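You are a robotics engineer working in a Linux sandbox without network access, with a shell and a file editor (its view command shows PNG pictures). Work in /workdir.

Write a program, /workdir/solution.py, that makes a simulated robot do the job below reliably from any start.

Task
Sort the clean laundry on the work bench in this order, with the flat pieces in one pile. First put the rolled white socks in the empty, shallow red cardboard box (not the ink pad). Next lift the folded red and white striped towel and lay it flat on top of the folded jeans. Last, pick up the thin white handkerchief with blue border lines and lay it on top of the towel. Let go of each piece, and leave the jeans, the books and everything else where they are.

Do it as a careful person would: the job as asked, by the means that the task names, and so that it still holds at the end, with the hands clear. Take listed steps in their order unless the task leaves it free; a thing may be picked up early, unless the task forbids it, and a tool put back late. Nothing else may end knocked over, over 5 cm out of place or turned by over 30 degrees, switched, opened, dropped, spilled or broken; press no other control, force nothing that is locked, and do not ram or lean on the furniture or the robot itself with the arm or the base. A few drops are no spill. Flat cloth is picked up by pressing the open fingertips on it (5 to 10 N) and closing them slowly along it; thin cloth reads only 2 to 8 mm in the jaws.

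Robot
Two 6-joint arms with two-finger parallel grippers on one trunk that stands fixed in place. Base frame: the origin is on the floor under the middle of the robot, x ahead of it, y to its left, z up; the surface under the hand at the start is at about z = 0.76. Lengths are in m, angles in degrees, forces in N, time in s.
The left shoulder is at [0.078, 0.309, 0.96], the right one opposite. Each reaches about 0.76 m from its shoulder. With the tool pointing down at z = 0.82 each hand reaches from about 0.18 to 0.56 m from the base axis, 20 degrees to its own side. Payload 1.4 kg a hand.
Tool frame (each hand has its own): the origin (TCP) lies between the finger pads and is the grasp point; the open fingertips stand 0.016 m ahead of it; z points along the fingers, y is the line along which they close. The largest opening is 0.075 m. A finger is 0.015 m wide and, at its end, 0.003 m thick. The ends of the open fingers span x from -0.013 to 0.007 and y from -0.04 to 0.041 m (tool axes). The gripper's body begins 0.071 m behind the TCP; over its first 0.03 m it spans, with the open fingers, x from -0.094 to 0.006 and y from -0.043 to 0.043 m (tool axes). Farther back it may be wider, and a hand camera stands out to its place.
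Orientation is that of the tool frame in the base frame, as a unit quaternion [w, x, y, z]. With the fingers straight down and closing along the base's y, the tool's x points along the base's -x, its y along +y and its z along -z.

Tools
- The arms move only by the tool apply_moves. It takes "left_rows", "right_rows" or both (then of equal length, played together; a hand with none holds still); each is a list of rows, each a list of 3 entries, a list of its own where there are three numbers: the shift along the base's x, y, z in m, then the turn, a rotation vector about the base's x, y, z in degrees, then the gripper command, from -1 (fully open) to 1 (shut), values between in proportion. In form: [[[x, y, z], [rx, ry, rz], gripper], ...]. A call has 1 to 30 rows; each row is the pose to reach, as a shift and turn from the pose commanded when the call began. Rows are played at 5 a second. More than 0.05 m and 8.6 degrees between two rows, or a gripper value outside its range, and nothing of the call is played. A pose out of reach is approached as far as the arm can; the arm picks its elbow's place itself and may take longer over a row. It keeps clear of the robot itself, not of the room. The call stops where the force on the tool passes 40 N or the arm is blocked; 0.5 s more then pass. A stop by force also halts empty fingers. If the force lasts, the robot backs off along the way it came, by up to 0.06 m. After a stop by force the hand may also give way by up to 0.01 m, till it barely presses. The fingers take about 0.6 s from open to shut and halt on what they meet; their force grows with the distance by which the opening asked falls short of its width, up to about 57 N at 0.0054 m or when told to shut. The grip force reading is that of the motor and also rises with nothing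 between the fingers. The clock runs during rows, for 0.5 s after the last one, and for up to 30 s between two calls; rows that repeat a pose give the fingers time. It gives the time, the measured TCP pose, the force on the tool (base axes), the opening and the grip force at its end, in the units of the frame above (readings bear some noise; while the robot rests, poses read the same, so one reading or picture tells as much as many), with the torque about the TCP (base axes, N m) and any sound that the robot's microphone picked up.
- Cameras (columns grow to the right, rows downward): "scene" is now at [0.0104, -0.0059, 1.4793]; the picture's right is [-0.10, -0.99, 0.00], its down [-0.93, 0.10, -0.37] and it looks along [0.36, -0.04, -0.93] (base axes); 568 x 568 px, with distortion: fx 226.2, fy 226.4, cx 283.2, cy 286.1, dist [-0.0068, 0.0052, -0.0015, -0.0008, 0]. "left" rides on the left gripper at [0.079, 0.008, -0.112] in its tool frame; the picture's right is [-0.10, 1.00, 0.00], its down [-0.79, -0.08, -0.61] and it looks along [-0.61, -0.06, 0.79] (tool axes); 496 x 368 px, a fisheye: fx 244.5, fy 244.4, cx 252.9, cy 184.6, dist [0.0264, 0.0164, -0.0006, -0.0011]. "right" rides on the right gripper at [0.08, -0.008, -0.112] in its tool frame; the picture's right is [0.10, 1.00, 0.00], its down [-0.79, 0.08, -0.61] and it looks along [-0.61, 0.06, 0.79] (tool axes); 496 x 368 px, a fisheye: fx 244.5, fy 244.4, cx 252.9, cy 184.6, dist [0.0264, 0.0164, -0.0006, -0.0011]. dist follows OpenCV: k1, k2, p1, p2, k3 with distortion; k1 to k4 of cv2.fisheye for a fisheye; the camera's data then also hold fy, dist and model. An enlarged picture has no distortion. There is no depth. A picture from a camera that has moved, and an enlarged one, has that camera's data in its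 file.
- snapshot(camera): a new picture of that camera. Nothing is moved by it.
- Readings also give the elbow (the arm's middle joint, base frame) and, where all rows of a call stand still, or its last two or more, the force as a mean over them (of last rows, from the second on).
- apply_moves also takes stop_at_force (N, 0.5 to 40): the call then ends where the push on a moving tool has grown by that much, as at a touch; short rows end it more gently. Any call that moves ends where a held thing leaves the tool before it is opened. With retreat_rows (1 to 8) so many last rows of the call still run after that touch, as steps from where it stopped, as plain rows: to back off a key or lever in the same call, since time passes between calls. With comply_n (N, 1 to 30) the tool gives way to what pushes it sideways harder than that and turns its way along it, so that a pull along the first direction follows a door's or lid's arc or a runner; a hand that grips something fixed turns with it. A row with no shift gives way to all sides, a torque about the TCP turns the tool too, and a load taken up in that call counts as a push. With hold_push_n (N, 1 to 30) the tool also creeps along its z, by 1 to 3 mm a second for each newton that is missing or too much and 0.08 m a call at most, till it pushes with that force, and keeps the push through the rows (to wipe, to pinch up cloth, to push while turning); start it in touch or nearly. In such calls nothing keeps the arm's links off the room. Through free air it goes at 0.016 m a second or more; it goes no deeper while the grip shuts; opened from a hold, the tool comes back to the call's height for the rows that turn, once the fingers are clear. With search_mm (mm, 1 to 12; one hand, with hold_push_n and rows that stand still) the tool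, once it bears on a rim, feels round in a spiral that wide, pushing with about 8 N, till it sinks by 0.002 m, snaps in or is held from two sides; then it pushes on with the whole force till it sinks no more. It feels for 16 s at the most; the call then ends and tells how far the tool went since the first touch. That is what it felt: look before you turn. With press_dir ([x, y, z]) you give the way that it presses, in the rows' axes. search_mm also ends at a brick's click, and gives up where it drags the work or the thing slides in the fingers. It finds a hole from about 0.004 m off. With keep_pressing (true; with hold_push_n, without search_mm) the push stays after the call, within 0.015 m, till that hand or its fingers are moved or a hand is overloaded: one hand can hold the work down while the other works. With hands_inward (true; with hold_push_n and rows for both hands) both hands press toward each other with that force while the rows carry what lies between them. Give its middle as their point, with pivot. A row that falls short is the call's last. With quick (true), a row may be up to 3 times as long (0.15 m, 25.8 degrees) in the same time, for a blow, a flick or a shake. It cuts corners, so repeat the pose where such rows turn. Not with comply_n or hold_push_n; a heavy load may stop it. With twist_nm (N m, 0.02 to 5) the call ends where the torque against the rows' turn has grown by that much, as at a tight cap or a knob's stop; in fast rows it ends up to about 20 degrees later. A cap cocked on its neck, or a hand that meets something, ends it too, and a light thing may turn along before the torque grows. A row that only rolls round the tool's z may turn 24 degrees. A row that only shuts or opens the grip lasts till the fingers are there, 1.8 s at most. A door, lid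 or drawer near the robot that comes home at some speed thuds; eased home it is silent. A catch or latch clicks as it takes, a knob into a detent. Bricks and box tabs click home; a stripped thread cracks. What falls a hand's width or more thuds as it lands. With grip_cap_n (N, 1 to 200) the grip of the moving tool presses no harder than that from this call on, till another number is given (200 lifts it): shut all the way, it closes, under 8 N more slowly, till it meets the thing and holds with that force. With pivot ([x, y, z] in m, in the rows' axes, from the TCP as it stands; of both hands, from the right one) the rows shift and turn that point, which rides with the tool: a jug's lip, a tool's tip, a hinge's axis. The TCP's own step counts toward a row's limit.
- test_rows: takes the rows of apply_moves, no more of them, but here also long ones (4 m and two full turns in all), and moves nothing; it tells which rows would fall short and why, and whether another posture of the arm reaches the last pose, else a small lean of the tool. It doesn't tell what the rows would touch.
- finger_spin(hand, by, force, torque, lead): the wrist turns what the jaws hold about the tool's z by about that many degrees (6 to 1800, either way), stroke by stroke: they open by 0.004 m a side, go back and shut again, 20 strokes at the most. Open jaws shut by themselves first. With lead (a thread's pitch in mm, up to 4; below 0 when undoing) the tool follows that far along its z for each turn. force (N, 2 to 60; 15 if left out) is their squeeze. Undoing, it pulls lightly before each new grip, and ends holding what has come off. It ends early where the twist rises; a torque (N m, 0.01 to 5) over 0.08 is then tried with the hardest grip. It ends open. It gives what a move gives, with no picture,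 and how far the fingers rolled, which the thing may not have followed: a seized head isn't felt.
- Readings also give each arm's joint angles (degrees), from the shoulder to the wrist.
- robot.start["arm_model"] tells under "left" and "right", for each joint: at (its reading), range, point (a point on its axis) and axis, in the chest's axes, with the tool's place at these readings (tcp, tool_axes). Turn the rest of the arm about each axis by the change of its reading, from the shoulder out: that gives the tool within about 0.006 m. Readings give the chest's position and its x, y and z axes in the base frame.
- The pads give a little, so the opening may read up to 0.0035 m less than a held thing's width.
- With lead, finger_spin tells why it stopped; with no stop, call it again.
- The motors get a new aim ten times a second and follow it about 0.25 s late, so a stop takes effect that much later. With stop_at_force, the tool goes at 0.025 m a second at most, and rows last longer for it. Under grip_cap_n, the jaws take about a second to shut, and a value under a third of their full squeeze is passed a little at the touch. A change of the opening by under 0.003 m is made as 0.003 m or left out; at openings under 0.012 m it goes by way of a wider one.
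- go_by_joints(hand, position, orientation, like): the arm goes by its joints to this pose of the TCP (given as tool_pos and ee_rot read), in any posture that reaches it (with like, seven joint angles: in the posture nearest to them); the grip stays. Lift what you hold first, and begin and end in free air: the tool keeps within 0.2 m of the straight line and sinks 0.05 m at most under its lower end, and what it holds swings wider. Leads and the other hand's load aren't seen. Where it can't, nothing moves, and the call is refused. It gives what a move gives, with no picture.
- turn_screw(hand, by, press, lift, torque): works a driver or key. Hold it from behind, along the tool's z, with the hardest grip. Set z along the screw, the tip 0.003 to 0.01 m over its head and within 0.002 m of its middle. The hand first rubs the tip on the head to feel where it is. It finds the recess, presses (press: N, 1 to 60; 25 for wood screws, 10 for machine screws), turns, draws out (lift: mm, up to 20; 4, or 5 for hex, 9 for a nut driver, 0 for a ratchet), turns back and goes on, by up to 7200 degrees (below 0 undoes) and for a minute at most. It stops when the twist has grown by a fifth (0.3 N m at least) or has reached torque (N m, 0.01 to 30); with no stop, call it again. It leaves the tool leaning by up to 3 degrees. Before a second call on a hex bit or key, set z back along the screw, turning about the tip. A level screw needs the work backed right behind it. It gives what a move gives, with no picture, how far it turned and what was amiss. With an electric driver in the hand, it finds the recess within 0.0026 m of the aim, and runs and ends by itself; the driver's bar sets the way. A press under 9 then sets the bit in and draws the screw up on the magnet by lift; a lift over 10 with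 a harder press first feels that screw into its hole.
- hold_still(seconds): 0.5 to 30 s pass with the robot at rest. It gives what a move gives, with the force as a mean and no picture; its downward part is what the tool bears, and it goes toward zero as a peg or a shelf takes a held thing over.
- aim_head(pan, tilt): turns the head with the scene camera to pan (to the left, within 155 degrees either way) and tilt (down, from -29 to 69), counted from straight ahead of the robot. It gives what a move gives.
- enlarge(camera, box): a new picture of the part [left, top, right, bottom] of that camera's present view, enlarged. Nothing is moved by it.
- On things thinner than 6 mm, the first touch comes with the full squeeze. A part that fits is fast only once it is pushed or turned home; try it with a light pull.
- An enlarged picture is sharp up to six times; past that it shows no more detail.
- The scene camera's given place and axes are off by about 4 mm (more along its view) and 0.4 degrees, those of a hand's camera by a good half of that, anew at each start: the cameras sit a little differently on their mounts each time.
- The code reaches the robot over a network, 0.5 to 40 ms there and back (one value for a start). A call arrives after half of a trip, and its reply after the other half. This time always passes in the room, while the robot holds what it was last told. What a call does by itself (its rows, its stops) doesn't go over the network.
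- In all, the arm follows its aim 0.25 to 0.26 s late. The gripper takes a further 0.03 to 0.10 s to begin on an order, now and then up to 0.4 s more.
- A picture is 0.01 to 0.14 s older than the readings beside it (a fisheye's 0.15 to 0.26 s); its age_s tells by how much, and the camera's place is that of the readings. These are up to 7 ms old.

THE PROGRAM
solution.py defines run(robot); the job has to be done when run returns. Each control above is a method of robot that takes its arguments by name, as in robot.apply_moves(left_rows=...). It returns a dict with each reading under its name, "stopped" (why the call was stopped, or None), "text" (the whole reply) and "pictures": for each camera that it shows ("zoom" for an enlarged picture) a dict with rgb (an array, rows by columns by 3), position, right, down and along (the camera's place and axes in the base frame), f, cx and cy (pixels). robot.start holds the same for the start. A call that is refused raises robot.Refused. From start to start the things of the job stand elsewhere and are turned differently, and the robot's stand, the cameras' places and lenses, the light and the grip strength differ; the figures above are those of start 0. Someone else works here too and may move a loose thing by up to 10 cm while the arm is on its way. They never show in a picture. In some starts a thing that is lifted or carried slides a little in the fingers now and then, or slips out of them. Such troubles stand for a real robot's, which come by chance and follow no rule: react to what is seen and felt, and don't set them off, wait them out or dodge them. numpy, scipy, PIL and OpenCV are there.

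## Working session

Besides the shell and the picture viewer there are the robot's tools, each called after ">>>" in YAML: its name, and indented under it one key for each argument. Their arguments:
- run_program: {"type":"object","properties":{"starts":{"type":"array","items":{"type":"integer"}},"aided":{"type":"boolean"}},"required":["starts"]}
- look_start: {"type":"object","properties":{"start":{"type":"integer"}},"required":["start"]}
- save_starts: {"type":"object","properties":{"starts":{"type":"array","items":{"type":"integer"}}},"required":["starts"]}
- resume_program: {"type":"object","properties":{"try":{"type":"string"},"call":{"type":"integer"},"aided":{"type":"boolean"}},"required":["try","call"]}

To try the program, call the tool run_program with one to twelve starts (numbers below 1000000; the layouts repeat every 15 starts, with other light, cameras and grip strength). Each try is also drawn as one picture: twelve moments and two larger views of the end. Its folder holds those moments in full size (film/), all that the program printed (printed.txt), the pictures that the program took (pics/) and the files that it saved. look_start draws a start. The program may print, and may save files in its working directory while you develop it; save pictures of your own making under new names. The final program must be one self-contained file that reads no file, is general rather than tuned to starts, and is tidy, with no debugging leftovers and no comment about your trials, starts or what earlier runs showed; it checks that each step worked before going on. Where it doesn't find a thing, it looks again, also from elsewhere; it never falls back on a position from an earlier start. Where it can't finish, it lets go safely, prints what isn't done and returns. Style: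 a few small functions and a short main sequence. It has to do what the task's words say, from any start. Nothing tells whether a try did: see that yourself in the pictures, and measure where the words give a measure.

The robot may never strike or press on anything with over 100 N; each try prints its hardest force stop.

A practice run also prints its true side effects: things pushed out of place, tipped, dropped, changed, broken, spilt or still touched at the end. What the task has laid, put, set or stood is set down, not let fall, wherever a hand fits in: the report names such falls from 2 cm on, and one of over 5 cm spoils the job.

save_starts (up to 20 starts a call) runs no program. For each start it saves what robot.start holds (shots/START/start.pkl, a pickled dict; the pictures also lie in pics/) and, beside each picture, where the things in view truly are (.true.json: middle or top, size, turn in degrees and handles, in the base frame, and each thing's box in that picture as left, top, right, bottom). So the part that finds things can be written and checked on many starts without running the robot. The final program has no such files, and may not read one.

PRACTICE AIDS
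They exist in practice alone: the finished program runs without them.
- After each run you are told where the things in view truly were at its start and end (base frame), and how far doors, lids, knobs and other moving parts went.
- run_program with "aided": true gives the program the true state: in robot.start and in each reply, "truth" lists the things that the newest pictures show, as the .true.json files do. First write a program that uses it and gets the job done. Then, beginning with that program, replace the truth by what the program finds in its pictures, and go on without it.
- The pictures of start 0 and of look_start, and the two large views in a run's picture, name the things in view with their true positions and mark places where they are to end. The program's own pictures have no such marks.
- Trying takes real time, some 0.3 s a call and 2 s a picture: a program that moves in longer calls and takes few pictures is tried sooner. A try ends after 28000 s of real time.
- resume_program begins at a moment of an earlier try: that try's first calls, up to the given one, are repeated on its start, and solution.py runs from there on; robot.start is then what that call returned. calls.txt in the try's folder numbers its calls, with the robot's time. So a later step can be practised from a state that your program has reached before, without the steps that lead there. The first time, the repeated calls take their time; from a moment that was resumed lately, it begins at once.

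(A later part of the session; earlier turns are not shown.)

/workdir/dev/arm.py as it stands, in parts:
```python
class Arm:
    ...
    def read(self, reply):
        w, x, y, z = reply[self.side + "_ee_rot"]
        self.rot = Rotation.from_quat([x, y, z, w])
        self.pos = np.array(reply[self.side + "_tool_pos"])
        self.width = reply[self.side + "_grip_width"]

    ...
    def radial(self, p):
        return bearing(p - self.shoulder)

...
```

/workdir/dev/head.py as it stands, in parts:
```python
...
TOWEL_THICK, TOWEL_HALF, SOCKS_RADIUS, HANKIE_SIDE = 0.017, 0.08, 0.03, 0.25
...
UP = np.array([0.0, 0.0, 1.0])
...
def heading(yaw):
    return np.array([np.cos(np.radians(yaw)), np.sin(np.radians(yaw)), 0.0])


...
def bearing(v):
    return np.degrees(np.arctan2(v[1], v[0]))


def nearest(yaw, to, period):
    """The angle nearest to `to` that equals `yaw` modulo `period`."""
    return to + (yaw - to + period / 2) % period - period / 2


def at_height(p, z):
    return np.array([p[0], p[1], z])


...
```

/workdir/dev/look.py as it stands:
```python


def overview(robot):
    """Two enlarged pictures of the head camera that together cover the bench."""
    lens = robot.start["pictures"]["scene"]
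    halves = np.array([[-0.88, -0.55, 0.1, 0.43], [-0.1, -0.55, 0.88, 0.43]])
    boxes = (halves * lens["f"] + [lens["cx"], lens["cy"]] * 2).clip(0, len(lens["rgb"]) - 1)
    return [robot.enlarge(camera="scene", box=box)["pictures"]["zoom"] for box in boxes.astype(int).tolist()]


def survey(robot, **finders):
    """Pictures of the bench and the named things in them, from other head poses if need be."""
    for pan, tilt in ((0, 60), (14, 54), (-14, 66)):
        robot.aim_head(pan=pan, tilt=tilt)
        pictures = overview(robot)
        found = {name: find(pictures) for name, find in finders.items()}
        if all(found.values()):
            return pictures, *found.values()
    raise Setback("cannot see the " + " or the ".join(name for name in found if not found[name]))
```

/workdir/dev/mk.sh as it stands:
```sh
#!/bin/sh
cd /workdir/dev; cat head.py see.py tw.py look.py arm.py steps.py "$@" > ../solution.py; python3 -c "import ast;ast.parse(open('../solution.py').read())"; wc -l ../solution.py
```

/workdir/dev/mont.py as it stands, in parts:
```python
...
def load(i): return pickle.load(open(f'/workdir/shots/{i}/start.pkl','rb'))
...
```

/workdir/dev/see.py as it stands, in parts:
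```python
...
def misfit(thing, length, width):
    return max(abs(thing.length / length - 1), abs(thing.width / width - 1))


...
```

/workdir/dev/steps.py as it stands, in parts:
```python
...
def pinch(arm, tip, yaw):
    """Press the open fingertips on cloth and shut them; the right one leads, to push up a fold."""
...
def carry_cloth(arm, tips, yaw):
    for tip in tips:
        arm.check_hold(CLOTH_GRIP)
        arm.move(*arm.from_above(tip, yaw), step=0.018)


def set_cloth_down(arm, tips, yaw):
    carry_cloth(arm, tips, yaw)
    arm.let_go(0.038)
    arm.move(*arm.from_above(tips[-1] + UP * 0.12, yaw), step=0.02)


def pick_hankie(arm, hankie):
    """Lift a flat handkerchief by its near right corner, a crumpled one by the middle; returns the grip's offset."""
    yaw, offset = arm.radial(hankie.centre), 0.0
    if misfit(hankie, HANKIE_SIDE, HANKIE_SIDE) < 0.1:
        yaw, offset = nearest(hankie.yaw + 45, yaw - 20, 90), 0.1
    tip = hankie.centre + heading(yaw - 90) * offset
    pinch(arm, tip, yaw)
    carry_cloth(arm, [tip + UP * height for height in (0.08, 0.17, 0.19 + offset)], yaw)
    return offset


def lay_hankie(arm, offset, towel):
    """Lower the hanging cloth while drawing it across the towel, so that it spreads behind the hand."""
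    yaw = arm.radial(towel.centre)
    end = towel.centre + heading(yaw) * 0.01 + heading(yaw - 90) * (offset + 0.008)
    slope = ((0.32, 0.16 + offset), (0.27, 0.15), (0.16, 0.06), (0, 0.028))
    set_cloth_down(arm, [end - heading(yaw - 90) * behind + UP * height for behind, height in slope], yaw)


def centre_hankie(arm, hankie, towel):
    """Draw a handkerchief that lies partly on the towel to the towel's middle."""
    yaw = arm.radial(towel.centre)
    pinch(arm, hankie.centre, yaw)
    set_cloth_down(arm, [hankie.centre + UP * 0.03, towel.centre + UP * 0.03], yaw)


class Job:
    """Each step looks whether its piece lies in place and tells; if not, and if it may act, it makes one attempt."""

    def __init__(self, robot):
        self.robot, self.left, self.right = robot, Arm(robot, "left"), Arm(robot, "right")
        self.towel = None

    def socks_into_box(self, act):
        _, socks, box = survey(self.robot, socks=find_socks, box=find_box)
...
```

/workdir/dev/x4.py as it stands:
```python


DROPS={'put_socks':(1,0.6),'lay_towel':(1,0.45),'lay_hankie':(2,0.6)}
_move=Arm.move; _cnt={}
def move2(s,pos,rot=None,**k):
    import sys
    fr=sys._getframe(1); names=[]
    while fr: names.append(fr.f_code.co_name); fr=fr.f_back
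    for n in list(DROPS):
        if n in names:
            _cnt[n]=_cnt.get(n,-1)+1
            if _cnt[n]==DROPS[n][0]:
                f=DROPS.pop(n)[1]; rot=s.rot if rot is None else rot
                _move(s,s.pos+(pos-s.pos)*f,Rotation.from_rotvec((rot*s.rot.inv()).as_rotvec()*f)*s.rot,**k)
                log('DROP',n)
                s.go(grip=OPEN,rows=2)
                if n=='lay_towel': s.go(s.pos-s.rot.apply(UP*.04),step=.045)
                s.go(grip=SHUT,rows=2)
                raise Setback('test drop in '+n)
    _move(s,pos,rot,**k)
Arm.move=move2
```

>>> resume_program:
  try: "025_start101"
  call: 70
  aided: true

```text
start 101: the program ran to its end; ended at 118 s after 25 calls; force stops 0; side effects: none; picture: runs/031_start101/film.png
truly, at the start (base frame, m): rolled socks middle [0.396, 0.263, 0.79], turned -132.0 degrees; red box top [0.397, 0.12, 0.764], turned -98.0 degrees; folded tea towel middle [0.413, -0.429, 0.858], turned -95.0 degrees; folded jeans middle [0.481, -0.125, 0.776], turned -95.0 degrees; handkerchief middle [0.663, 0.174, 0.779], its own corners [[0.55, 0.309, 0.779], [0.53, 0.062, 0.78], [0.778, 0.045, 0.779], [0.798, 0.285, 0.781]], 100% lying open; red card box middle [0.397, 0.12, 0.773], turned -98.0 degrees; book middle [0.424, -0.421, 0.835], turned -95.0 degrees; book middle [0.424, -0.421, 0.805], turned -95.0 degrees; book middle [0.424, -0.421, 0.775], turned -95.0 degrees; left bench drawer middle [0.469, 0.203, 0.645], slid to 0.0 (shut 0.0, open 0.32); right bench drawer middle [0.415, -0.405, 0.645], slid to 0.0 (shut 0.0, open 0.32)
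truly, at the end (base frame, m): rolled socks middle [0.377, 0.121, 0.794], turned 175.0 degrees; red box top [0.397, 0.108, 0.764], turned -97.0 degrees; folded tea towel middle [0.489, -0.138, 0.8], turned -93.0 degrees; folded jeans middle [0.481, -0.125, 0.776], turned -95.0 degrees; handkerchief middle [0.663, 0.174, 0.779], its own corners [[0.55, 0.309, 0.779], [0.53, 0.062, 0.78], [0.778, 0.045, 0.779], [0.798, 0.285, 0.781]], 100% lying open; book middle [0.425, -0.421, 0.835], turned -95.0 degrees; recipe card middle [0.26, -0.627, 0.761], turned -95.0 degrees; book middle [0.424, -0.421, 0.805], turned -95.0 degrees; recipe card middle [0.365, -0.636, 0.761], turned -95.0 degrees; book middle [0.424, -0.421, 0.775], turned -95.0 degrees; cassette middle [0.505, -0.579, 0.764], turned -105.0 degrees; cassette middle [0.489, -0.708, 0.764], turned -87.0 degrees; right bench drawer middle [0.415, -0.405, 0.645], slid to 0.0 (shut 0.0, open 0.32)
truly, parts that move: left bench drawer slides from 0 (shut) to 320 (open) mm: 0 at the start, 0 to 0 on the way, 0 at the end; right bench drawer slides from 0 (shut) to 320 (open) mm: 0 at the start, 0 to 0 on the way, 0 at the end; iron heat dial turns from 0 (shut) to 270 (open) degrees: 0 at the start, 0 to 0 on the way, 0 at the end; disc player play key slides from 0 (shut) to 2 (open) mm: -0 at the start, -0 to -0 on the way, -0 at the end; disc player open catch slides from 0 (shut) to 6 (open) mm: -0 at the start, -0 to -0 on the way, -0 at the end; disc player skip key slides from 0 (shut) to 2 (open) mm: -0 at the start, -0 to -0 on the way, -0 at the end
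The laundry is sorted.
```

```bash
cd /workdir/runs; for d in 030_* 031_*; do echo $d; cut -c1-150 $d/log.txt | grep -E 'TRUE.*(towel \[|jeans)|find_towel|!'; done
```

```text
030_start90
      TRUE 01_zoom_socks folded tea towel [0.414, -0.334, 0.844] -79.0 33 
      TRUE 01_zoom_socks folded jeans [0.444, -0.179, 0.776] 95.0 0 
    find_towel (array([ 0.404, -0.33 ,  0.858]), 112, 0.199, 0.154)
      TRUE 05_zoom_towel folded tea towel [0.447, -0.156, 0.8] -94.0 0 
      TRUE 05_zoom_towel folded jeans [0.445, -0.177, 0.776] 95.0 0 
    find_towel (array([ 0.439, -0.155,  0.8  ]), 177, 0.159, 0.155)
031_start101
    ! left hand out of reach, approached as far as the arm can: row 3 (row 3: joint 6 at its end (1 is at the shoulder); short by 0.02 m and 6.0 degre
      TRUE 01_zoom_socks folded tea towel [0.466, -0.277, 0.835] -77.0 23 
      TRUE 01_zoom_socks folded jeans [0.481, -0.125, 0.776] -95.0 0 
    find_towel (array([ 0.441, -0.263,  0.858]), 110, 0.179, 0.151)
      TRUE 05_zoom_towel folded tea towel [0.489, -0.138, 0.8] -93.0 0 
    find_towel (array([ 0.474, -0.131,  0.8  ]), 178, 0.162, 0.154)
```

```bash
cd /workdir/dev; sed "s/^DROPS=.*/DROPS={'lay_towel':(0,0.7),'carry_cloth':(2,0.8)}/" x4.py > x8.py; sh mk.sh x8.py spy.py
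```

```text
591 ../solution.py
```

>>> run_program:
  starts: [77,78,85]
  aided: true

```text
start 77: the program ran to its end; ended at 259 s after 165 calls; force stops 0; side effects: none; picture: runs/032_start77/film.png
truly, at the start (base frame, m): rolled socks middle [0.428, 0.284, 0.79], turned -115.0 degrees; red box top [0.414, 0.122, 0.764], turned -7.0 degrees; folded tea towel middle [0.494, -0.467, 0.858], turned -91.0 degrees; folded jeans middle [0.533, -0.17, 0.776], turned -96.0 degrees; handkerchief middle [0.705, 0.15, 0.779], its own corners [[0.583, 0.278, 0.779], [0.58, 0.029, 0.78], [0.828, 0.028, 0.779], [0.832, 0.27, 0.781]], 100% lying open; red card box middle [0.414, 0.122, 0.773], turned -7.0 degrees; book middle [0.505, -0.459, 0.835], turned -91.0 degrees; book middle [0.505, -0.459, 0.805], turned -91.0 degrees; book middle [0.505, -0.459, 0.775], turned -91.0 degrees; left bench drawer middle [0.51, 0.166, 0.645], slid to 0.0 (shut 0.0, open 0.32); right bench drawer middle [0.494, -0.444, 0.645], slid to 0.0 (shut 0.0, open 0.32)
truly, at the end (base frame, m): rolled socks middle [0.404, 0.132, 0.794], turned 81.0 degrees; red box top [0.414, 0.123, 0.764], turned -7.0 degrees; folded tea towel middle [0.543, -0.174, 0.8], turned -115.0 degrees; folded jeans middle [0.532, -0.17, 0.776], turned -96.0 degrees; handkerchief middle [0.556, -0.142, 0.811], its own corners [[0.554, -0.084, 0.805], [0.616, -0.027, 0.786], [0.609, -0.077, 0.793], [0.533, -0.187, 0.825]], 40% lying open; book middle [0.504, -0.459, 0.835], turned -91.0 degrees; recipe card middle [0.354, -0.675, 0.761], turned -91.0 degrees; book middle [0.505, -0.459, 0.805], turned -91.0 degrees; book middle [0.505, -0.459, 0.775], turned -91.0 degrees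; recipe card middle [0.459, -0.678, 0.761], turned -91.0 degrees
truly, parts that move: left bench drawer slides from 0 (shut) to 320 (open) mm: 0 at the start, 0 to 0 on the way, 0 at the end; right bench drawer slides from 0 (shut) to 320 (open) mm: 0 at the start, 0 to 0 on the way, 0 at the end; iron heat dial turns from 0 (shut) to 270 (open) degrees: 0 at the start, 0 to 0 on the way, 0 at the end; disc player play key slides from 0 (shut) to 2 (open) mm: -0 at the start, -0 to -0 on the way, -0 at the end; disc player skip key slides from 0 (shut) to 2 (open) mm: -0 at the start, -0 to -0 on the way, -0 at the end; disc player open catch slides from 0 (shut) to 6 (open) mm: -0 at the start, -0 to -0 on the way, -0 at the end
Attempt given up: test drop in lay_towel
Attempt given up: test drop in carry_cloth
Attempt given up: nothing is in the hand
Attempt given up: nothing is in the hand
Not done: handkerchief onto the towel

start 78: the program ran to its end; ended at 196 s after 121 calls; force stops 0; side effects: none; picture: runs/032_start78/film.png
truly, at the start (base frame, m): rolled socks middle [0.24, 0.423, 0.79], turned 92.0 degrees; red box top [0.367, 0.279, 0.764], turned 5.0 degrees; folded tea towel middle [0.402, -0.286, 0.858], turned -89.0 degrees; folded jeans middle [0.36, -0.016, 0.776], turned -84.0 degrees; handkerchief middle [0.588, 0.34, 0.779], its own corners [[0.461, 0.462, 0.779], [0.467, 0.214, 0.78], [0.715, 0.223, 0.779], [0.71, 0.465, 0.781]], 100% lying open; red card box middle [0.367, 0.279, 0.773], turned 5.0 degrees; book middle [0.412, -0.277, 0.835], turned -89.0 degrees; book middle [0.412, -0.277, 0.805], turned -89.0 degrees; book middle [0.412, -0.277, 0.775], turned -89.0 degrees; left bench drawer middle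 [0.391, 0.348, 0.645], slid to 0.0 (shut 0.0, open 0.32); table ironing board middle [0.586, 0.441, 0.769], turned -89.0 degrees; right bench drawer middle [0.401, -0.262, 0.645], slid to 0.0 (shut 0.0, open 0.32); sponge middle [0.687, 0.067, 0.776]
truly, at the end (base frame, m): rolled socks middle [0.355, 0.274, 0.794], turned -85.0 degrees; folded tea towel middle [0.363, -0.028, 0.8], turned -84.0 degrees; folded jeans middle [0.36, -0.016, 0.776], turned -84.0 degrees; handkerchief middle [0.375, -0.02, 0.818], its own corners [[0.371, 0.078, 0.792], [0.362, 0.055, 0.817], [0.463, -0.038, 0.812], [0.445, 0.028, 0.808]], 29% lying open; recipe card middle [0.271, -0.499, 0.761], turned -89.0 degrees; recipe card middle [0.376, -0.498, 0.761], turned -89.0 degrees; book middle [0.413, -0.277, 0.835], turned -89.0 degrees; book middle [0.412, -0.277, 0.805], turned -89.0 degrees; red card box middle [0.366, 0.279, 0.773], turned 5.0 degrees; book middle [0.412, -0.277, 0.775], turned -89.0 degrees; cassette middle [0.507, -0.556, 0.764], turned -81.0 degrees; cassette middle [0.509, -0.425, 0.764], turned -99.0 degrees; eject key middle [0.542, -0.779, 0.905], slid to -0.0 (shut 0.0, open 0.008); fabric mist bottle middle [0.431, -0.85, 1.191], turned -99.0 degrees
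truly, parts that move: left bench drawer slides from 0 (shut) to 320 (open) mm: 0 at the start, 0 to 0 on the way, 0 at the end; right bench drawer slides from 0 (shut) to 320 (open) mm: 0 at the start, 0 to 0 on the way, 0 at the end; eject key slides from 0 (shut) to 8 (open) mm: -0 at the start, -0 to -0 on the way, -0 at the end; iron heat dial turns from 0 (shut) to 270 (open) degrees: 0 at the start, 0 to 0 on the way, 0 at the end; disc player play key slides from 0 (shut) to 2 (open) mm: -0 at the start, -0 to -0 on the way, -0 at the end; disc player open catch slides from 0 (shut) to 6 (open) mm: -0 at the start, -0 to -0 on the way, -0 at the end; disc player skip key slides from 0 (shut) to 2 (open) mm: -0 at the start, -0 to -0 on the way, -0 at the end
Attempt given up: test drop in lay_towel
Attempt given up: test drop in carry_cloth
The laundry is sorted.

start 85: the program ran to its end; ended at 220 s after 149 calls; force stops 0; side effects: none; picture: runs/032_start85/film.png
truly, at the start (base frame, m): rolled socks middle [0.325, 0.47, 0.79], turned -49.0 degrees; red box top [0.333, 0.279, 0.764], turned 93.0 degrees; folded tea towel middle [0.435, -0.309, 0.858], turned -89.0 degrees; folded jeans middle [0.457, -0.002, 0.776], turned 90.0 degrees; handkerchief middle [0.619, 0.317, 0.779], its own corners [[0.491, 0.44, 0.779], [0.499, 0.191, 0.78], [0.746, 0.201, 0.779], [0.741, 0.442, 0.781]], 100% lying open; red card box middle [0.333, 0.279, 0.773], turned 93.0 degrees; book middle [0.444, -0.3, 0.835], turned -89.0 degrees; book middle [0.444, -0.3, 0.805], turned -89.0 degrees; book middle [0.444, -0.3, 0.775], turned -89.0 degrees; left bench drawer middle [0.422, 0.325, 0.645], slid to 0.0 (shut 0.0, open 0.32); table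 ironing board middle [0.617, 0.418, 0.769], turned -89.0 degrees; right bench drawer middle [0.433, -0.285, 0.645], slid to 0.0 (shut 0.0, open 0.32)
truly, at the end (base frame, m): rolled socks middle [0.334, 0.276, 0.794], turned 3.0 degrees; folded tea towel middle [0.478, 0.0, 0.8], turned -75.0 degrees; folded jeans middle [0.457, -0.002, 0.776], turned 90.0 degrees; handkerchief middle [0.473, 0.016, 0.819], its own corners [[0.444, 0.114, 0.792], [0.46, -0.032, 0.825], [0.492, 0.094, 0.817], [0.502, 0.03, 0.823]], 30% lying open; recipe card middle [0.303, -0.523, 0.761], turned -89.0 degrees; recipe card middle [0.408, -0.521, 0.761], turned -89.0 degrees; book middle [0.444, -0.3, 0.835], turned -89.0 degrees; book middle [0.444, -0.3, 0.805], turned -89.0 degrees; red card box middle [0.333, 0.279, 0.773], turned 93.0 degrees; book middle [0.444, -0.3, 0.775], turned -89.0 degrees; cassette middle [0.542, -0.448, 0.764], turned -99.0 degrees; cassette middle [0.539, -0.578, 0.764], turned -81.0 degrees
truly, parts that move: left bench drawer slides from 0 (shut) to 320 (open) mm: 0 at the start, 0 to 0 on the way, 0 at the end; right bench drawer slides from 0 (shut) to 320 (open) mm: 0 at the start, 0 to 0 on the way, 0 at the end; iron heat dial turns from 0 (shut) to 270 (open) degrees: 0 at the start, 0 to 0 on the way, 0 at the end; disc player play key slides from 0 (shut) to 2 (open) mm: -0 at the start, -0 to -0 on the way, -0 at the end; disc player open catch slides from 0 (shut) to 6 (open) mm: -0 at the start, -0 to -0 on the way, -0 at the end; disc player skip key slides from 0 (shut) to 2 (open) mm: -0 at the start, -0 to -0 on the way, -0 at the end
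Attempt given up: test drop in lay_towel
Attempt given up: test drop in carry_cloth
Attempt given up: nothing is in the hand
Attempt given up: nothing is in the hand
The laundry is sorted.
```

```bash
cd /workdir/runs; for d in 032_start77 032_start85; do echo $d; sed -n '/DROP carry/,$p' $d/log.txt | grep -E 'TRUE|find_|!|n=10 d=\[0. 0. 0.\]' | cut -c1-170; done; cat ../dev/tile.py; ls 032_start77/*hankie.png
```

```text
032_start77
      TRUE 19_zoom_towel handkerchief [0.635, 0.08, 0.798]   0.32
    find_hankie (array([0.638, 0.095, 0.809]), 180, 0.166, 0.164)
    find_hankie (array([0.666, 0.099, 0.778]), 0, 0.174, 0.172)
t=144.8 l n=10 d=[0. 0. 0.] g=1.0 -> [0.671 0.096 0.798] F[-0.2, 1.1, 3.1] w=0.0025 q[20, 66, 0, 52, 15, 95, -3]
      TRUE 21_zoom_towel handkerchief [0.568, -0.122, 0.811]   0.36
    find_hankie (array([ 0.585, -0.102,  0.809]), 113, 0.195, 0.141)
t=179.4 l n=10 d=[0. 0. 0.] g=1.0 -> [ 0.58  -0.097  0.821] F[0.1, -2.1, 2.7] w=0.0 q[37, 63, 0, 56, 10, 89, -8]
      TRUE 23_zoom_towel handkerchief [0.576, -0.115, 0.809]   0.34
    find_hankie (array([ 0.59 , -0.092,  0.809]), 120, 0.202, 0.129)
t=204.2 l n=10 d=[0. 0. 0.] g=1.0 -> [ 0.586 -0.088  0.817] F[-1.8, 1.0, 1.3] w=0.0 q[36, 64, 0, 54, 12, 87, -10]
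      TRUE 25_zoom_towel handkerchief [0.583, -0.111, 0.808]   0.33
    find_hankie (array([ 0.594, -0.089,  0.809]), 117, 0.197, 0.121)
t=222.8 l n=10 d=[0. 0. 0.] g=1.0 -> [ 0.587 -0.087  0.818] F[-2.1, 2.7, 1.0] w=0.0015 q[36, 64, 0, 53, 13, 87, -10]
      TRUE 27_zoom_towel handkerchief [0.572, -0.136, 0.811]   0.37
    find_hankie (array([ 0.589, -0.124,  0.809]), 117, 0.191, 0.15)
t=247.1 l n=10 d=[0. 0. 0.] g=1.0 -> [ 0.587 -0.123  0.832] F[-1.7, 2.0, 1.9] w=0.0012 q[39, 64, 0, 55, 3, 89, -8]
      TRUE 29_zoom_towel handkerchief [0.556, -0.142, 0.811]   0.4
    find_hankie (array([ 0.567, -0.127,  0.809]), 128, 0.194, 0.174)
032_start85
      TRUE 19_zoom_towel handkerchief [0.566, 0.235, 0.793]   0.28
    find_hankie (array([0.557, 0.23 , 0.809]), 146, 0.172, 0.13)
    find_hankie (array([0.58 , 0.238, 0.778]), 147, 0.179, 0.14)
t=130.6 l n=10 d=[0. 0. 0.] g=1.0 -> [0.586 0.234 0.794] F[-5.9, 0.5, 6.5] w=0.0026 q[8, 63, 0, 49, 50, 95, 0]
      TRUE 21_zoom_towel handkerchief [0.497, 0.018, 0.821]   0.26
    find_hankie (array([0.522, 0.039, 0.809]), 121, 0.159, 0.107)
t=172.8 l n=10 d=[0. 0. 0.] g=1.0 -> [0.524 0.033 0.825] F[0.5, -0.4, 6.3] w=0.0 q[31, 58, 0, 53, 48, 93, -5]
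      TRUE 23_zoom_towel handkerchief [0.505, 0.028, 0.818]   0.27
    find_hankie (array([0.52 , 0.046, 0.809]), 125, 0.175, 0.109)
t=191.9 l n=10 d=[0. 0. 0.] g=1.0 -> [0.523 0.038 0.826] F[-3.3, 1.8, 6.2] w=0.0 q[31, 58, 0, 53, 49, 94, -5]
      TRUE 25_zoom_towel handkerchief [0.508, 0.034, 0.816]   0.28
    find_hankie (array([0.52 , 0.049, 0.809]), 128, 0.186, 0.107)
t=209.9 l n=10 d=[0. 0. 0.] g=1.0 -> [0.523 0.043 0.825] F[0.3, -0.3, 7.2] w=0.0029 q[30, 58, 0, 53, 50, 94, -6]
      TRUE 27_zoom_towel handkerchief [0.473, 0.016, 0.819]   0.3
    find_hankie (array([0.486, 0.031, 0.809]), 133, 0.183, 0.131)
import sys, cv2, numpy as np, glob, os
def tile(files,out,cols=4,w=480):
    ims=[]
    for f in files:
        im=cv2.imread(f); s=min(w/im.shape[1],w/im.shape[0]); im=cv2.resize(im,None,fx=s,fy=s,interpolation=cv2.INTER_AREA if s<1 else cv2.INTER_CUBIC)
        cv2.putText(im,'/'.join(f.split('/')[-2:])[-40:],(3,14),0,.45,(0,255,255),1); ims.append(im)
    rows=[]
    for i in range(0,len(ims),cols):
        r=ims[i:i+cols]; h=max(x.shape[0] for x in r); c=np.zeros((h,w*cols,3),np.uint8)
        for k,x in enumerate(r): c[:x.shape[0],k*w:k*w+x.shape[1]]=x
        rows.append(c)
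    cv2.imwrite(out,np.vstack(rows))
if __name__=='__main__':
    tile(sys.argv[3:],'/workdir/dev/t.png',int(sys.argv[1]),int(sys.argv[2]))ls: cannot access '032_start77/*hankie.png': No such file or directory
```

```bash
cd /workdir/runs; python3 - <<'E'
import sys,pickle,cv2,numpy as np
sys.path.insert(0,'/workdir')
ns={}
exec(open('/workdir/dev/head.py').read()+open('/workdir/dev/see.py').read(),ns)
def view(d,n,c):
    out=None
    g=np.dstack(np.meshgrid(np.linspace(.2,-.2,300),np.linspace(.2,-.2,300)))[...,::-1]
    P=np.dstack([g[...,0]+c[0],g[...,1]+c[1],np.full((300,300),.81)])
    for k in (n,n+1):
        p=pickle.load(open(f'{d}/{k}_zoom_towel.pkl','rb')); im=cv2.imread(f'{d}/{k}_zoom_towel.png')
        v=cv2.remap(im,ns['project'](p,P).astype(np.float32),None,cv2.INTER_LINEAR)
        out=v if out is None else np.where(out.sum(-1,keepdims=True)>60,out,v)
    return out
r1=[view('032_start77',19,(.63,.08))]+[view('032_start77',n,(.54,-.15)) for n in (21,25,29)]
r2=[view('032_start85',19,(.57,.23))]+[view('032_start85',n,(.48,0)) for n in (21,25,27)]
cv2.imwrite('/workdir/dev/t.png',np.vstack([np.hstack(r1),np.hstack(r2)]))
E
```

```text
(no output)
```

View /workdir/dev/t.png

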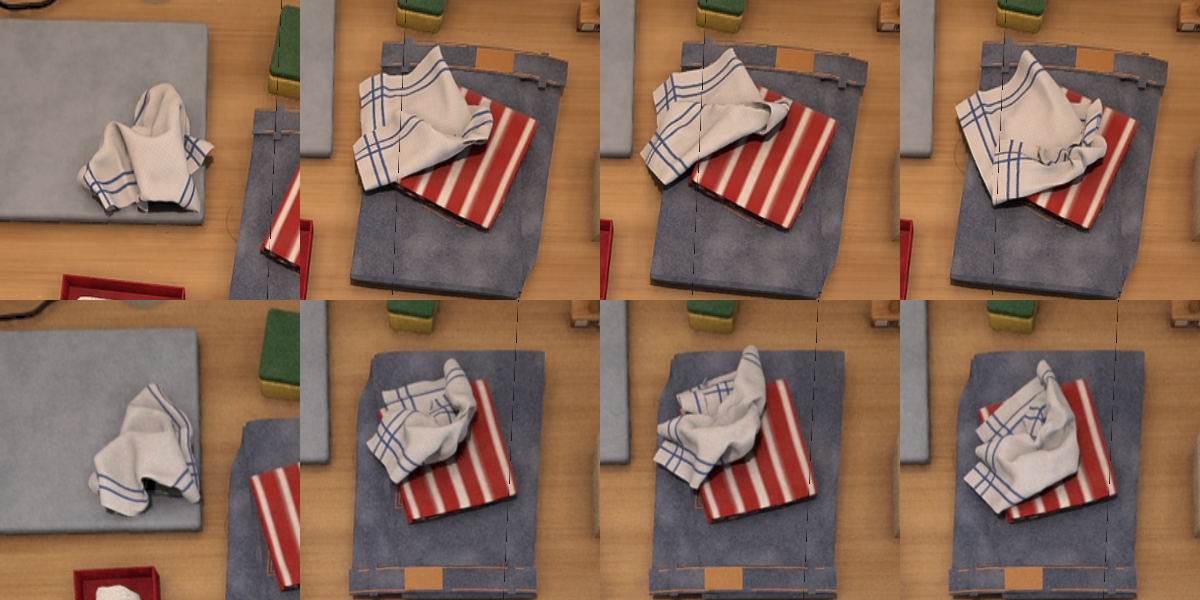

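```bash
cd /workdir/dev; python3 - <<'E'
s=open('steps.py').read()
a=s.index('def pick_hankie'); b=s.index('class Job')
s=s[:a]+'''def pick_hankie(arm, hankie):
    """Lift a flat handkerchief near a corner, a crumpled one by the middle; returns how far its bulk trails."""
    tip, yaw, trail = hankie.centre, arm.radial(hankie.centre), 0.05
    if misfit(hankie, HANKIE_SIDE, HANKIE_SIDE) < 0.1:
        yaw, trail = nearest(hankie.yaw + 45, yaw - 20, 90), 0.1
        tip = hankie.centre + heading(yaw - 90) * trail
    pinch(arm, tip, yaw)
    carry_cloth(arm, [tip + UP * height for height in (0.08, 0.17, 0.19 + trail)], yaw)
    return trail


def lay_hankie(arm, trail, towel):
    """Lower the hanging cloth while drawing it across the towel, so that it spreads behind the hand."""
    yaw = arm.radial(towel.centre)
    end = towel.centre + heading(yaw) * 0.01 + heading(yaw - 90) * (trail + 0.008)
    slope = ((0.32, 0.16 + trail), (0.27, 0.15), (0.16, 0.06), (0, 0.028))
    set_cloth_down(arm, [end - heading(yaw - 90) * behind + UP * height for behind, height in slope], yaw)


def centre_hankie(arm, hankie, towel):
    """Pinch a handkerchief where it overlaps the towel and draw it to the towel's middle."""
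    yaw, shift = arm.radial(towel.centre), at_height(towel.centre - hankie.centre, 0)
    tip = hankie.centre + heading(bearing(shift)) * 0.035
    pinch(arm, tip, yaw)
    set_cloth_down(arm, [tip + UP * 0.02, tip + shift + UP * 0.02], yaw)


'''+s[b:]
open('steps.py','w').write(s)
E
sed "s/^DROPS=.*/DROPS={'carry_cloth':(2,0.8)}/" x4.py > x8.py; sh mk.sh x8.py spy.py
```

```text
592 ../solution.py
```

>>> run_program:
  starts: [77,85,88]
  aided: true

```text
start 77: the program ran to its end; ended at 150 s after 103 calls; force stops 0; side effects: none; picture: runs/033_start77/film.png
truly, at the start (base frame, m): rolled socks middle [0.428, 0.284, 0.79], turned -115.0 degrees; red box top [0.414, 0.122, 0.764], turned -7.0 degrees; folded tea towel middle [0.494, -0.467, 0.858], turned -91.0 degrees; folded jeans middle [0.533, -0.17, 0.776], turned -96.0 degrees; handkerchief middle [0.705, 0.15, 0.779], its own corners [[0.583, 0.278, 0.779], [0.58, 0.029, 0.78], [0.828, 0.028, 0.779], [0.832, 0.27, 0.781]], 100% lying open; red card box middle [0.414, 0.122, 0.773], turned -7.0 degrees; book middle [0.505, -0.459, 0.835], turned -91.0 degrees; book middle [0.505, -0.459, 0.805], turned -91.0 degrees; book middle [0.505, -0.459, 0.775], turned -91.0 degrees; left bench drawer middle [0.51, 0.166, 0.645], slid to 0.0 (shut 0.0, open 0.32); right bench drawer middle [0.494, -0.444, 0.645], slid to 0.0 (shut 0.0, open 0.32)
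truly, at the end (base frame, m): rolled socks middle [0.413, 0.134, 0.794], turned 82.0 degrees; folded tea towel middle [0.547, -0.176, 0.8], turned -110.0 degrees; folded jeans middle [0.532, -0.17, 0.776], turned -96.0 degrees; handkerchief middle [0.519, -0.167, 0.819], its own corners [[0.546, -0.08, 0.799], [0.502, -0.046, 0.797], [0.6, -0.186, 0.81], [0.506, -0.209, 0.818]], 27% lying open; book middle [0.504, -0.459, 0.835], turned -91.0 degrees; recipe card middle [0.354, -0.675, 0.761], turned -91.0 degrees; book middle [0.505, -0.459, 0.805], turned -91.0 degrees; book middle [0.505, -0.459, 0.775], turned -91.0 degrees; recipe card middle [0.459, -0.678, 0.761], turned -91.0 degrees
truly, parts that move: left bench drawer slides from 0 (shut) to 320 (open) mm: 0 at the start, 0 to 0 on the way, 0 at the end; right bench drawer slides from 0 (shut) to 320 (open) mm: 0 at the start, 0 to 0 on the way, 0 at the end; iron heat dial turns from 0 (shut) to 270 (open) degrees: 0 at the start, 0 to 0 on the way, 0 at the end; disc player play key slides from 0 (shut) to 2 (open) mm: -0 at the start, -0 to -0 on the way, -0 at the end; disc player skip key slides from 0 (shut) to 2 (open) mm: -0 at the start, -0 to -0 on the way, -0 at the end; disc player open catch slides from 0 (shut) to 6 (open) mm: -0 at the start, -0 to -0 on the way, -0 at the end
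Attempt given up: nothing is in the hand
Attempt given up: test drop in carry_cloth
The laundry is sorted.

start 85: the program ran to its end; ended at 126 s after 90 calls; force stops 0; side effects: none; picture: runs/033_start85/film.png
truly, at the start (base frame, m): rolled socks middle [0.325, 0.47, 0.79], turned -49.0 degrees; red box top [0.333, 0.279, 0.764], turned 93.0 degrees; folded tea towel middle [0.435, -0.309, 0.858], turned -89.0 degrees; folded jeans middle [0.457, -0.002, 0.776], turned 90.0 degrees; handkerchief middle [0.619, 0.317, 0.779], its own corners [[0.491, 0.44, 0.779], [0.499, 0.191, 0.78], [0.746, 0.201, 0.779], [0.741, 0.442, 0.781]], 100% lying open; red card box middle [0.333, 0.279, 0.773], turned 93.0 degrees; book middle [0.444, -0.3, 0.835], turned -89.0 degrees; book middle [0.444, -0.3, 0.805], turned -89.0 degrees; book middle [0.444, -0.3, 0.775], turned -89.0 degrees; left bench drawer middle [0.422, 0.325, 0.645], slid to 0.0 (shut 0.0, open 0.32); table ironing board middle [0.617, 0.418, 0.769], turned -89.0 degrees; right bench drawer middle [0.433, -0.285, 0.645], slid to 0.0 (shut 0.0, open 0.32)
truly, at the end (base frame, m): rolled socks middle [0.333, 0.284, 0.795], turned 0.0 degrees; folded tea towel middle [0.476, -0.001, 0.8], turned -76.0 degrees; folded jeans middle [0.457, -0.002, 0.776], turned 90.0 degrees; handkerchief middle [0.471, -0.006, 0.816], its own corners [[0.52, 0.034, 0.809], [0.431, 0.127, 0.793], [0.579, 0.034, 0.817], [0.526, -0.03, 0.823]], 45% lying open; recipe card middle [0.303, -0.523, 0.761], turned -89.0 degrees; recipe card middle [0.408, -0.521, 0.761], turned -89.0 degrees; book middle [0.444, -0.3, 0.835], turned -89.0 degrees; book middle [0.444, -0.3, 0.805], turned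 -89.0 degrees; red card box middle [0.333, 0.279, 0.773], turned 93.0 degrees; book middle [0.444, -0.3, 0.775], turned -89.0 degrees; cassette middle [0.542, -0.448, 0.764], turned -99.0 degrees; cassette middle [0.539, -0.578, 0.764], turned -81.0 degrees
truly, parts that move: left bench drawer slides from 0 (shut) to 320 (open) mm: 0 at the start, 0 to 0 on the way, 0 at the end; right bench drawer slides from 0 (shut) to 320 (open) mm: 0 at the start, 0 to 0 on the way, 0 at the end; iron heat dial turns from 0 (shut) to 270 (open) degrees: 0 at the start, 0 to 0 on the way, 0 at the end; disc player play key slides from 0 (shut) to 2 (open) mm: -0 at the start, -0 to -0 on the way, -0 at the end; disc player open catch slides from 0 (shut) to 6 (open) mm: -0 at the start, -0 to -0 on the way, -0 at the end; disc player skip key slides from 0 (shut) to 2 (open) mm: -0 at the start, -0 to -0 on the way, -0 at the end
Attempt given up: test drop in carry_cloth
The laundry is sorted.

start 88: the program ran to its end; ended at 134 s after 92 calls; force stops 0; side effects: none; picture: runs/033_start88/film.png
truly, at the start (base frame, m): rolled socks middle [0.329, 0.309, 0.79], turned -138.0 degrees; red box top [0.333, 0.138, 0.764], turned -101.0 degrees; folded tea towel middle [0.362, -0.402, 0.858], turned -95.0 degrees; folded jeans middle [0.399, -0.102, 0.776], turned -92.0 degrees; handkerchief middle [0.612, 0.201, 0.779], its own corners [[0.499, 0.336, 0.779], [0.48, 0.088, 0.78], [0.727, 0.071, 0.779], [0.747, 0.311, 0.781]], 100% lying open; book middle [0.373, -0.395, 0.835], turned -95.0 degrees; red card box middle [0.333, 0.138, 0.773], turned -101.0 degrees; book middle [0.373, -0.395, 0.805], turned -95.0 degrees; book middle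 [0.373, -0.395, 0.775], turned -95.0 degrees; right bench drawer middle [0.364, -0.379, 0.645], slid to 0.0 (shut 0.0, open 0.32); rubber stamp middle [0.63, -0.327, 0.799], turned -95.0 degrees; left bench drawer middle [0.418, 0.229, 0.645], slid to 0.0 (shut 0.0, open 0.32); cassette middle [0.454, -0.553, 0.764], turned -105.0 degrees; sponge middle [0.682, -0.081, 0.776]; recipe card middle [0.313, -0.61, 0.761], turned -95.0 degrees; recipe card middle [0.209, -0.601, 0.761], turned -95.0 degrees
truly, at the end (base frame, m): rolled socks middle [0.325, 0.146, 0.794], turned 164.0 degrees; red box top [0.333, 0.138, 0.764], turned -101.0 degrees; folded tea towel middle [0.404, -0.121, 0.8], turned -90.0 degrees; folded jeans middle [0.399, -0.102, 0.776], turned -92.0 degrees; handkerchief middle [0.387, -0.14, 0.825], its own corners [[0.427, -0.056, 0.808], [0.366, -0.136, 0.836], [0.4, -0.139, 0.809], [0.412, -0.136, 0.808]], 22% lying open; book middle [0.373, -0.395, 0.835], turned -95.0 degrees; book middle [0.373, -0.395, 0.805], turned -95.0 degrees; recipe card middle [0.209, -0.601, 0.761], turned -95.0 degrees; recipe card middle [0.313, -0.61, 0.761], turned -95.0 degrees; book middle [0.373, -0.395, 0.775], turned -95.0 degrees; cassette middle [0.454, -0.553, 0.764], turned -105.0 degrees; cassette middle [0.438, -0.682, 0.764], turned -87.0 degrees; disc player play key middle [0.585, -0.549, 0.801], slid to -0.0 (shut 0.0, open 0.002); disc player skip key middle [0.582, -0.578, 0.801], slid to -0.0 (shut 0.0, open 0.002); cassette middle [0.528, -0.685, 0.764], turned -100.0 degrees; disc player open catch middle [0.61, -0.556, 0.807], slid to -0.0 (shut 0.0, open 0.006)
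truly, parts that move: right bench drawer slides from 0 (shut) to 320 (open) mm: 0 at the start, 0 to 0 on the way, 0 at the end; left bench drawer slides from 0 (shut) to 320 (open) mm: 0 at the start, 0 to 0 on the way, 0 at the end; disc player play key slides from 0 (shut) to 2 (open) mm: -0 at the start, -0 to -0 on the way, -0 at the end; disc player skip key slides from 0 (shut) to 2 (open) mm: -0 at the start, -0 to -0 on the way, -0 at the end; iron heat dial turns from 0 (shut) to 270 (open) degrees: 0 at the start, 0 to 0 on the way, 0 at the end; disc player open catch slides from 0 (shut) to 6 (open) mm: -0 at the start, -0 to -0 on the way, -0 at the end
Attempt given up: test drop in carry_cloth
The laundry is sorted.
```

```bash
cd /workdir/runs; for d in 033_*; do echo $d; grep 'TRUE.*tea towel' $d/log.txt | tail -1; sed -n '/DROP carry/,$p' $d/log.txt | grep -E 'TRUE|find_|!|n=10 d=\[0. 0. 0.\]' | cut -c1-170; done
```

```text
033_start77
      TRUE 16_zoom_towel folded tea towel [0.547, -0.176, 0.8] -110.0 0 
      TRUE 20_zoom_towel handkerchief [0.643, 0.079, 0.796]   0.33
    find_hankie (array([0.646, 0.088, 0.809]), 96, 0.157, 0.146)
    find_hankie (array([0.674, 0.093, 0.778]), 96, 0.165, 0.152)
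t=128.0 l n=10 d=[0. 0. 0.] g=1.0 -> [0.676 0.09  0.798] F[-7.2, 2.9, 2.5] w=0.0028 q[20, 66, 0, 54, 11, 95, -3]
      TRUE 22_zoom_towel handkerchief [0.519, -0.167, 0.819]   0.27
    find_hankie (array([ 0.536, -0.165,  0.809]), 117, 0.203, 0.107)
033_start85
      TRUE 12_zoom_towel folded tea towel [0.476, -0.001, 0.8] -76.0 0 
      TRUE 16_zoom_towel handkerchief [0.567, 0.232, 0.793]   0.32
    find_hankie (array([0.568, 0.25 , 0.809]), 16, 0.163, 0.154)
    find_hankie (array([0.593, 0.262, 0.778]), 16, 0.171, 0.16)
t=104.1 l n=10 d=[0. 0. 0.] g=1.0 -> [0.596 0.253 0.794] F[-2.8, -0.3, 4.3] w=0.002 q[6, 64, 0, 48, 49, 95, 0]
      TRUE 18_zoom_towel handkerchief [0.471, -0.006, 0.816]   0.45
    find_hankie (array([0.472, 0.011, 0.809]), 151, 0.216, 0.161)
033_start88
      TRUE 12_zoom_towel folded tea towel [0.404, -0.121, 0.8] -90.0 0 
      TRUE 16_zoom_towel handkerchief [0.537, 0.125, 0.795]   0.3
    find_hankie (array([0.52 , 0.119, 0.809]), 156, 0.16, 0.131)
    find_hankie (array([0.542, 0.122, 0.778]), 162, 0.173, 0.132)
t=111.8 l n=10 d=[0. 0. 0.] g=1.0 -> [0.541 0.116 0.8  ] F[4.0, -2.6, 7.8] w=0.0079 q[22, 62, 0, 50, 54, 95, 1]
      TRUE 18_zoom_towel handkerchief [0.387, -0.14, 0.825]   0.22
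    find_hankie (array([ 0.407, -0.134,  0.809]), 105, 0.154, 0.105)
```

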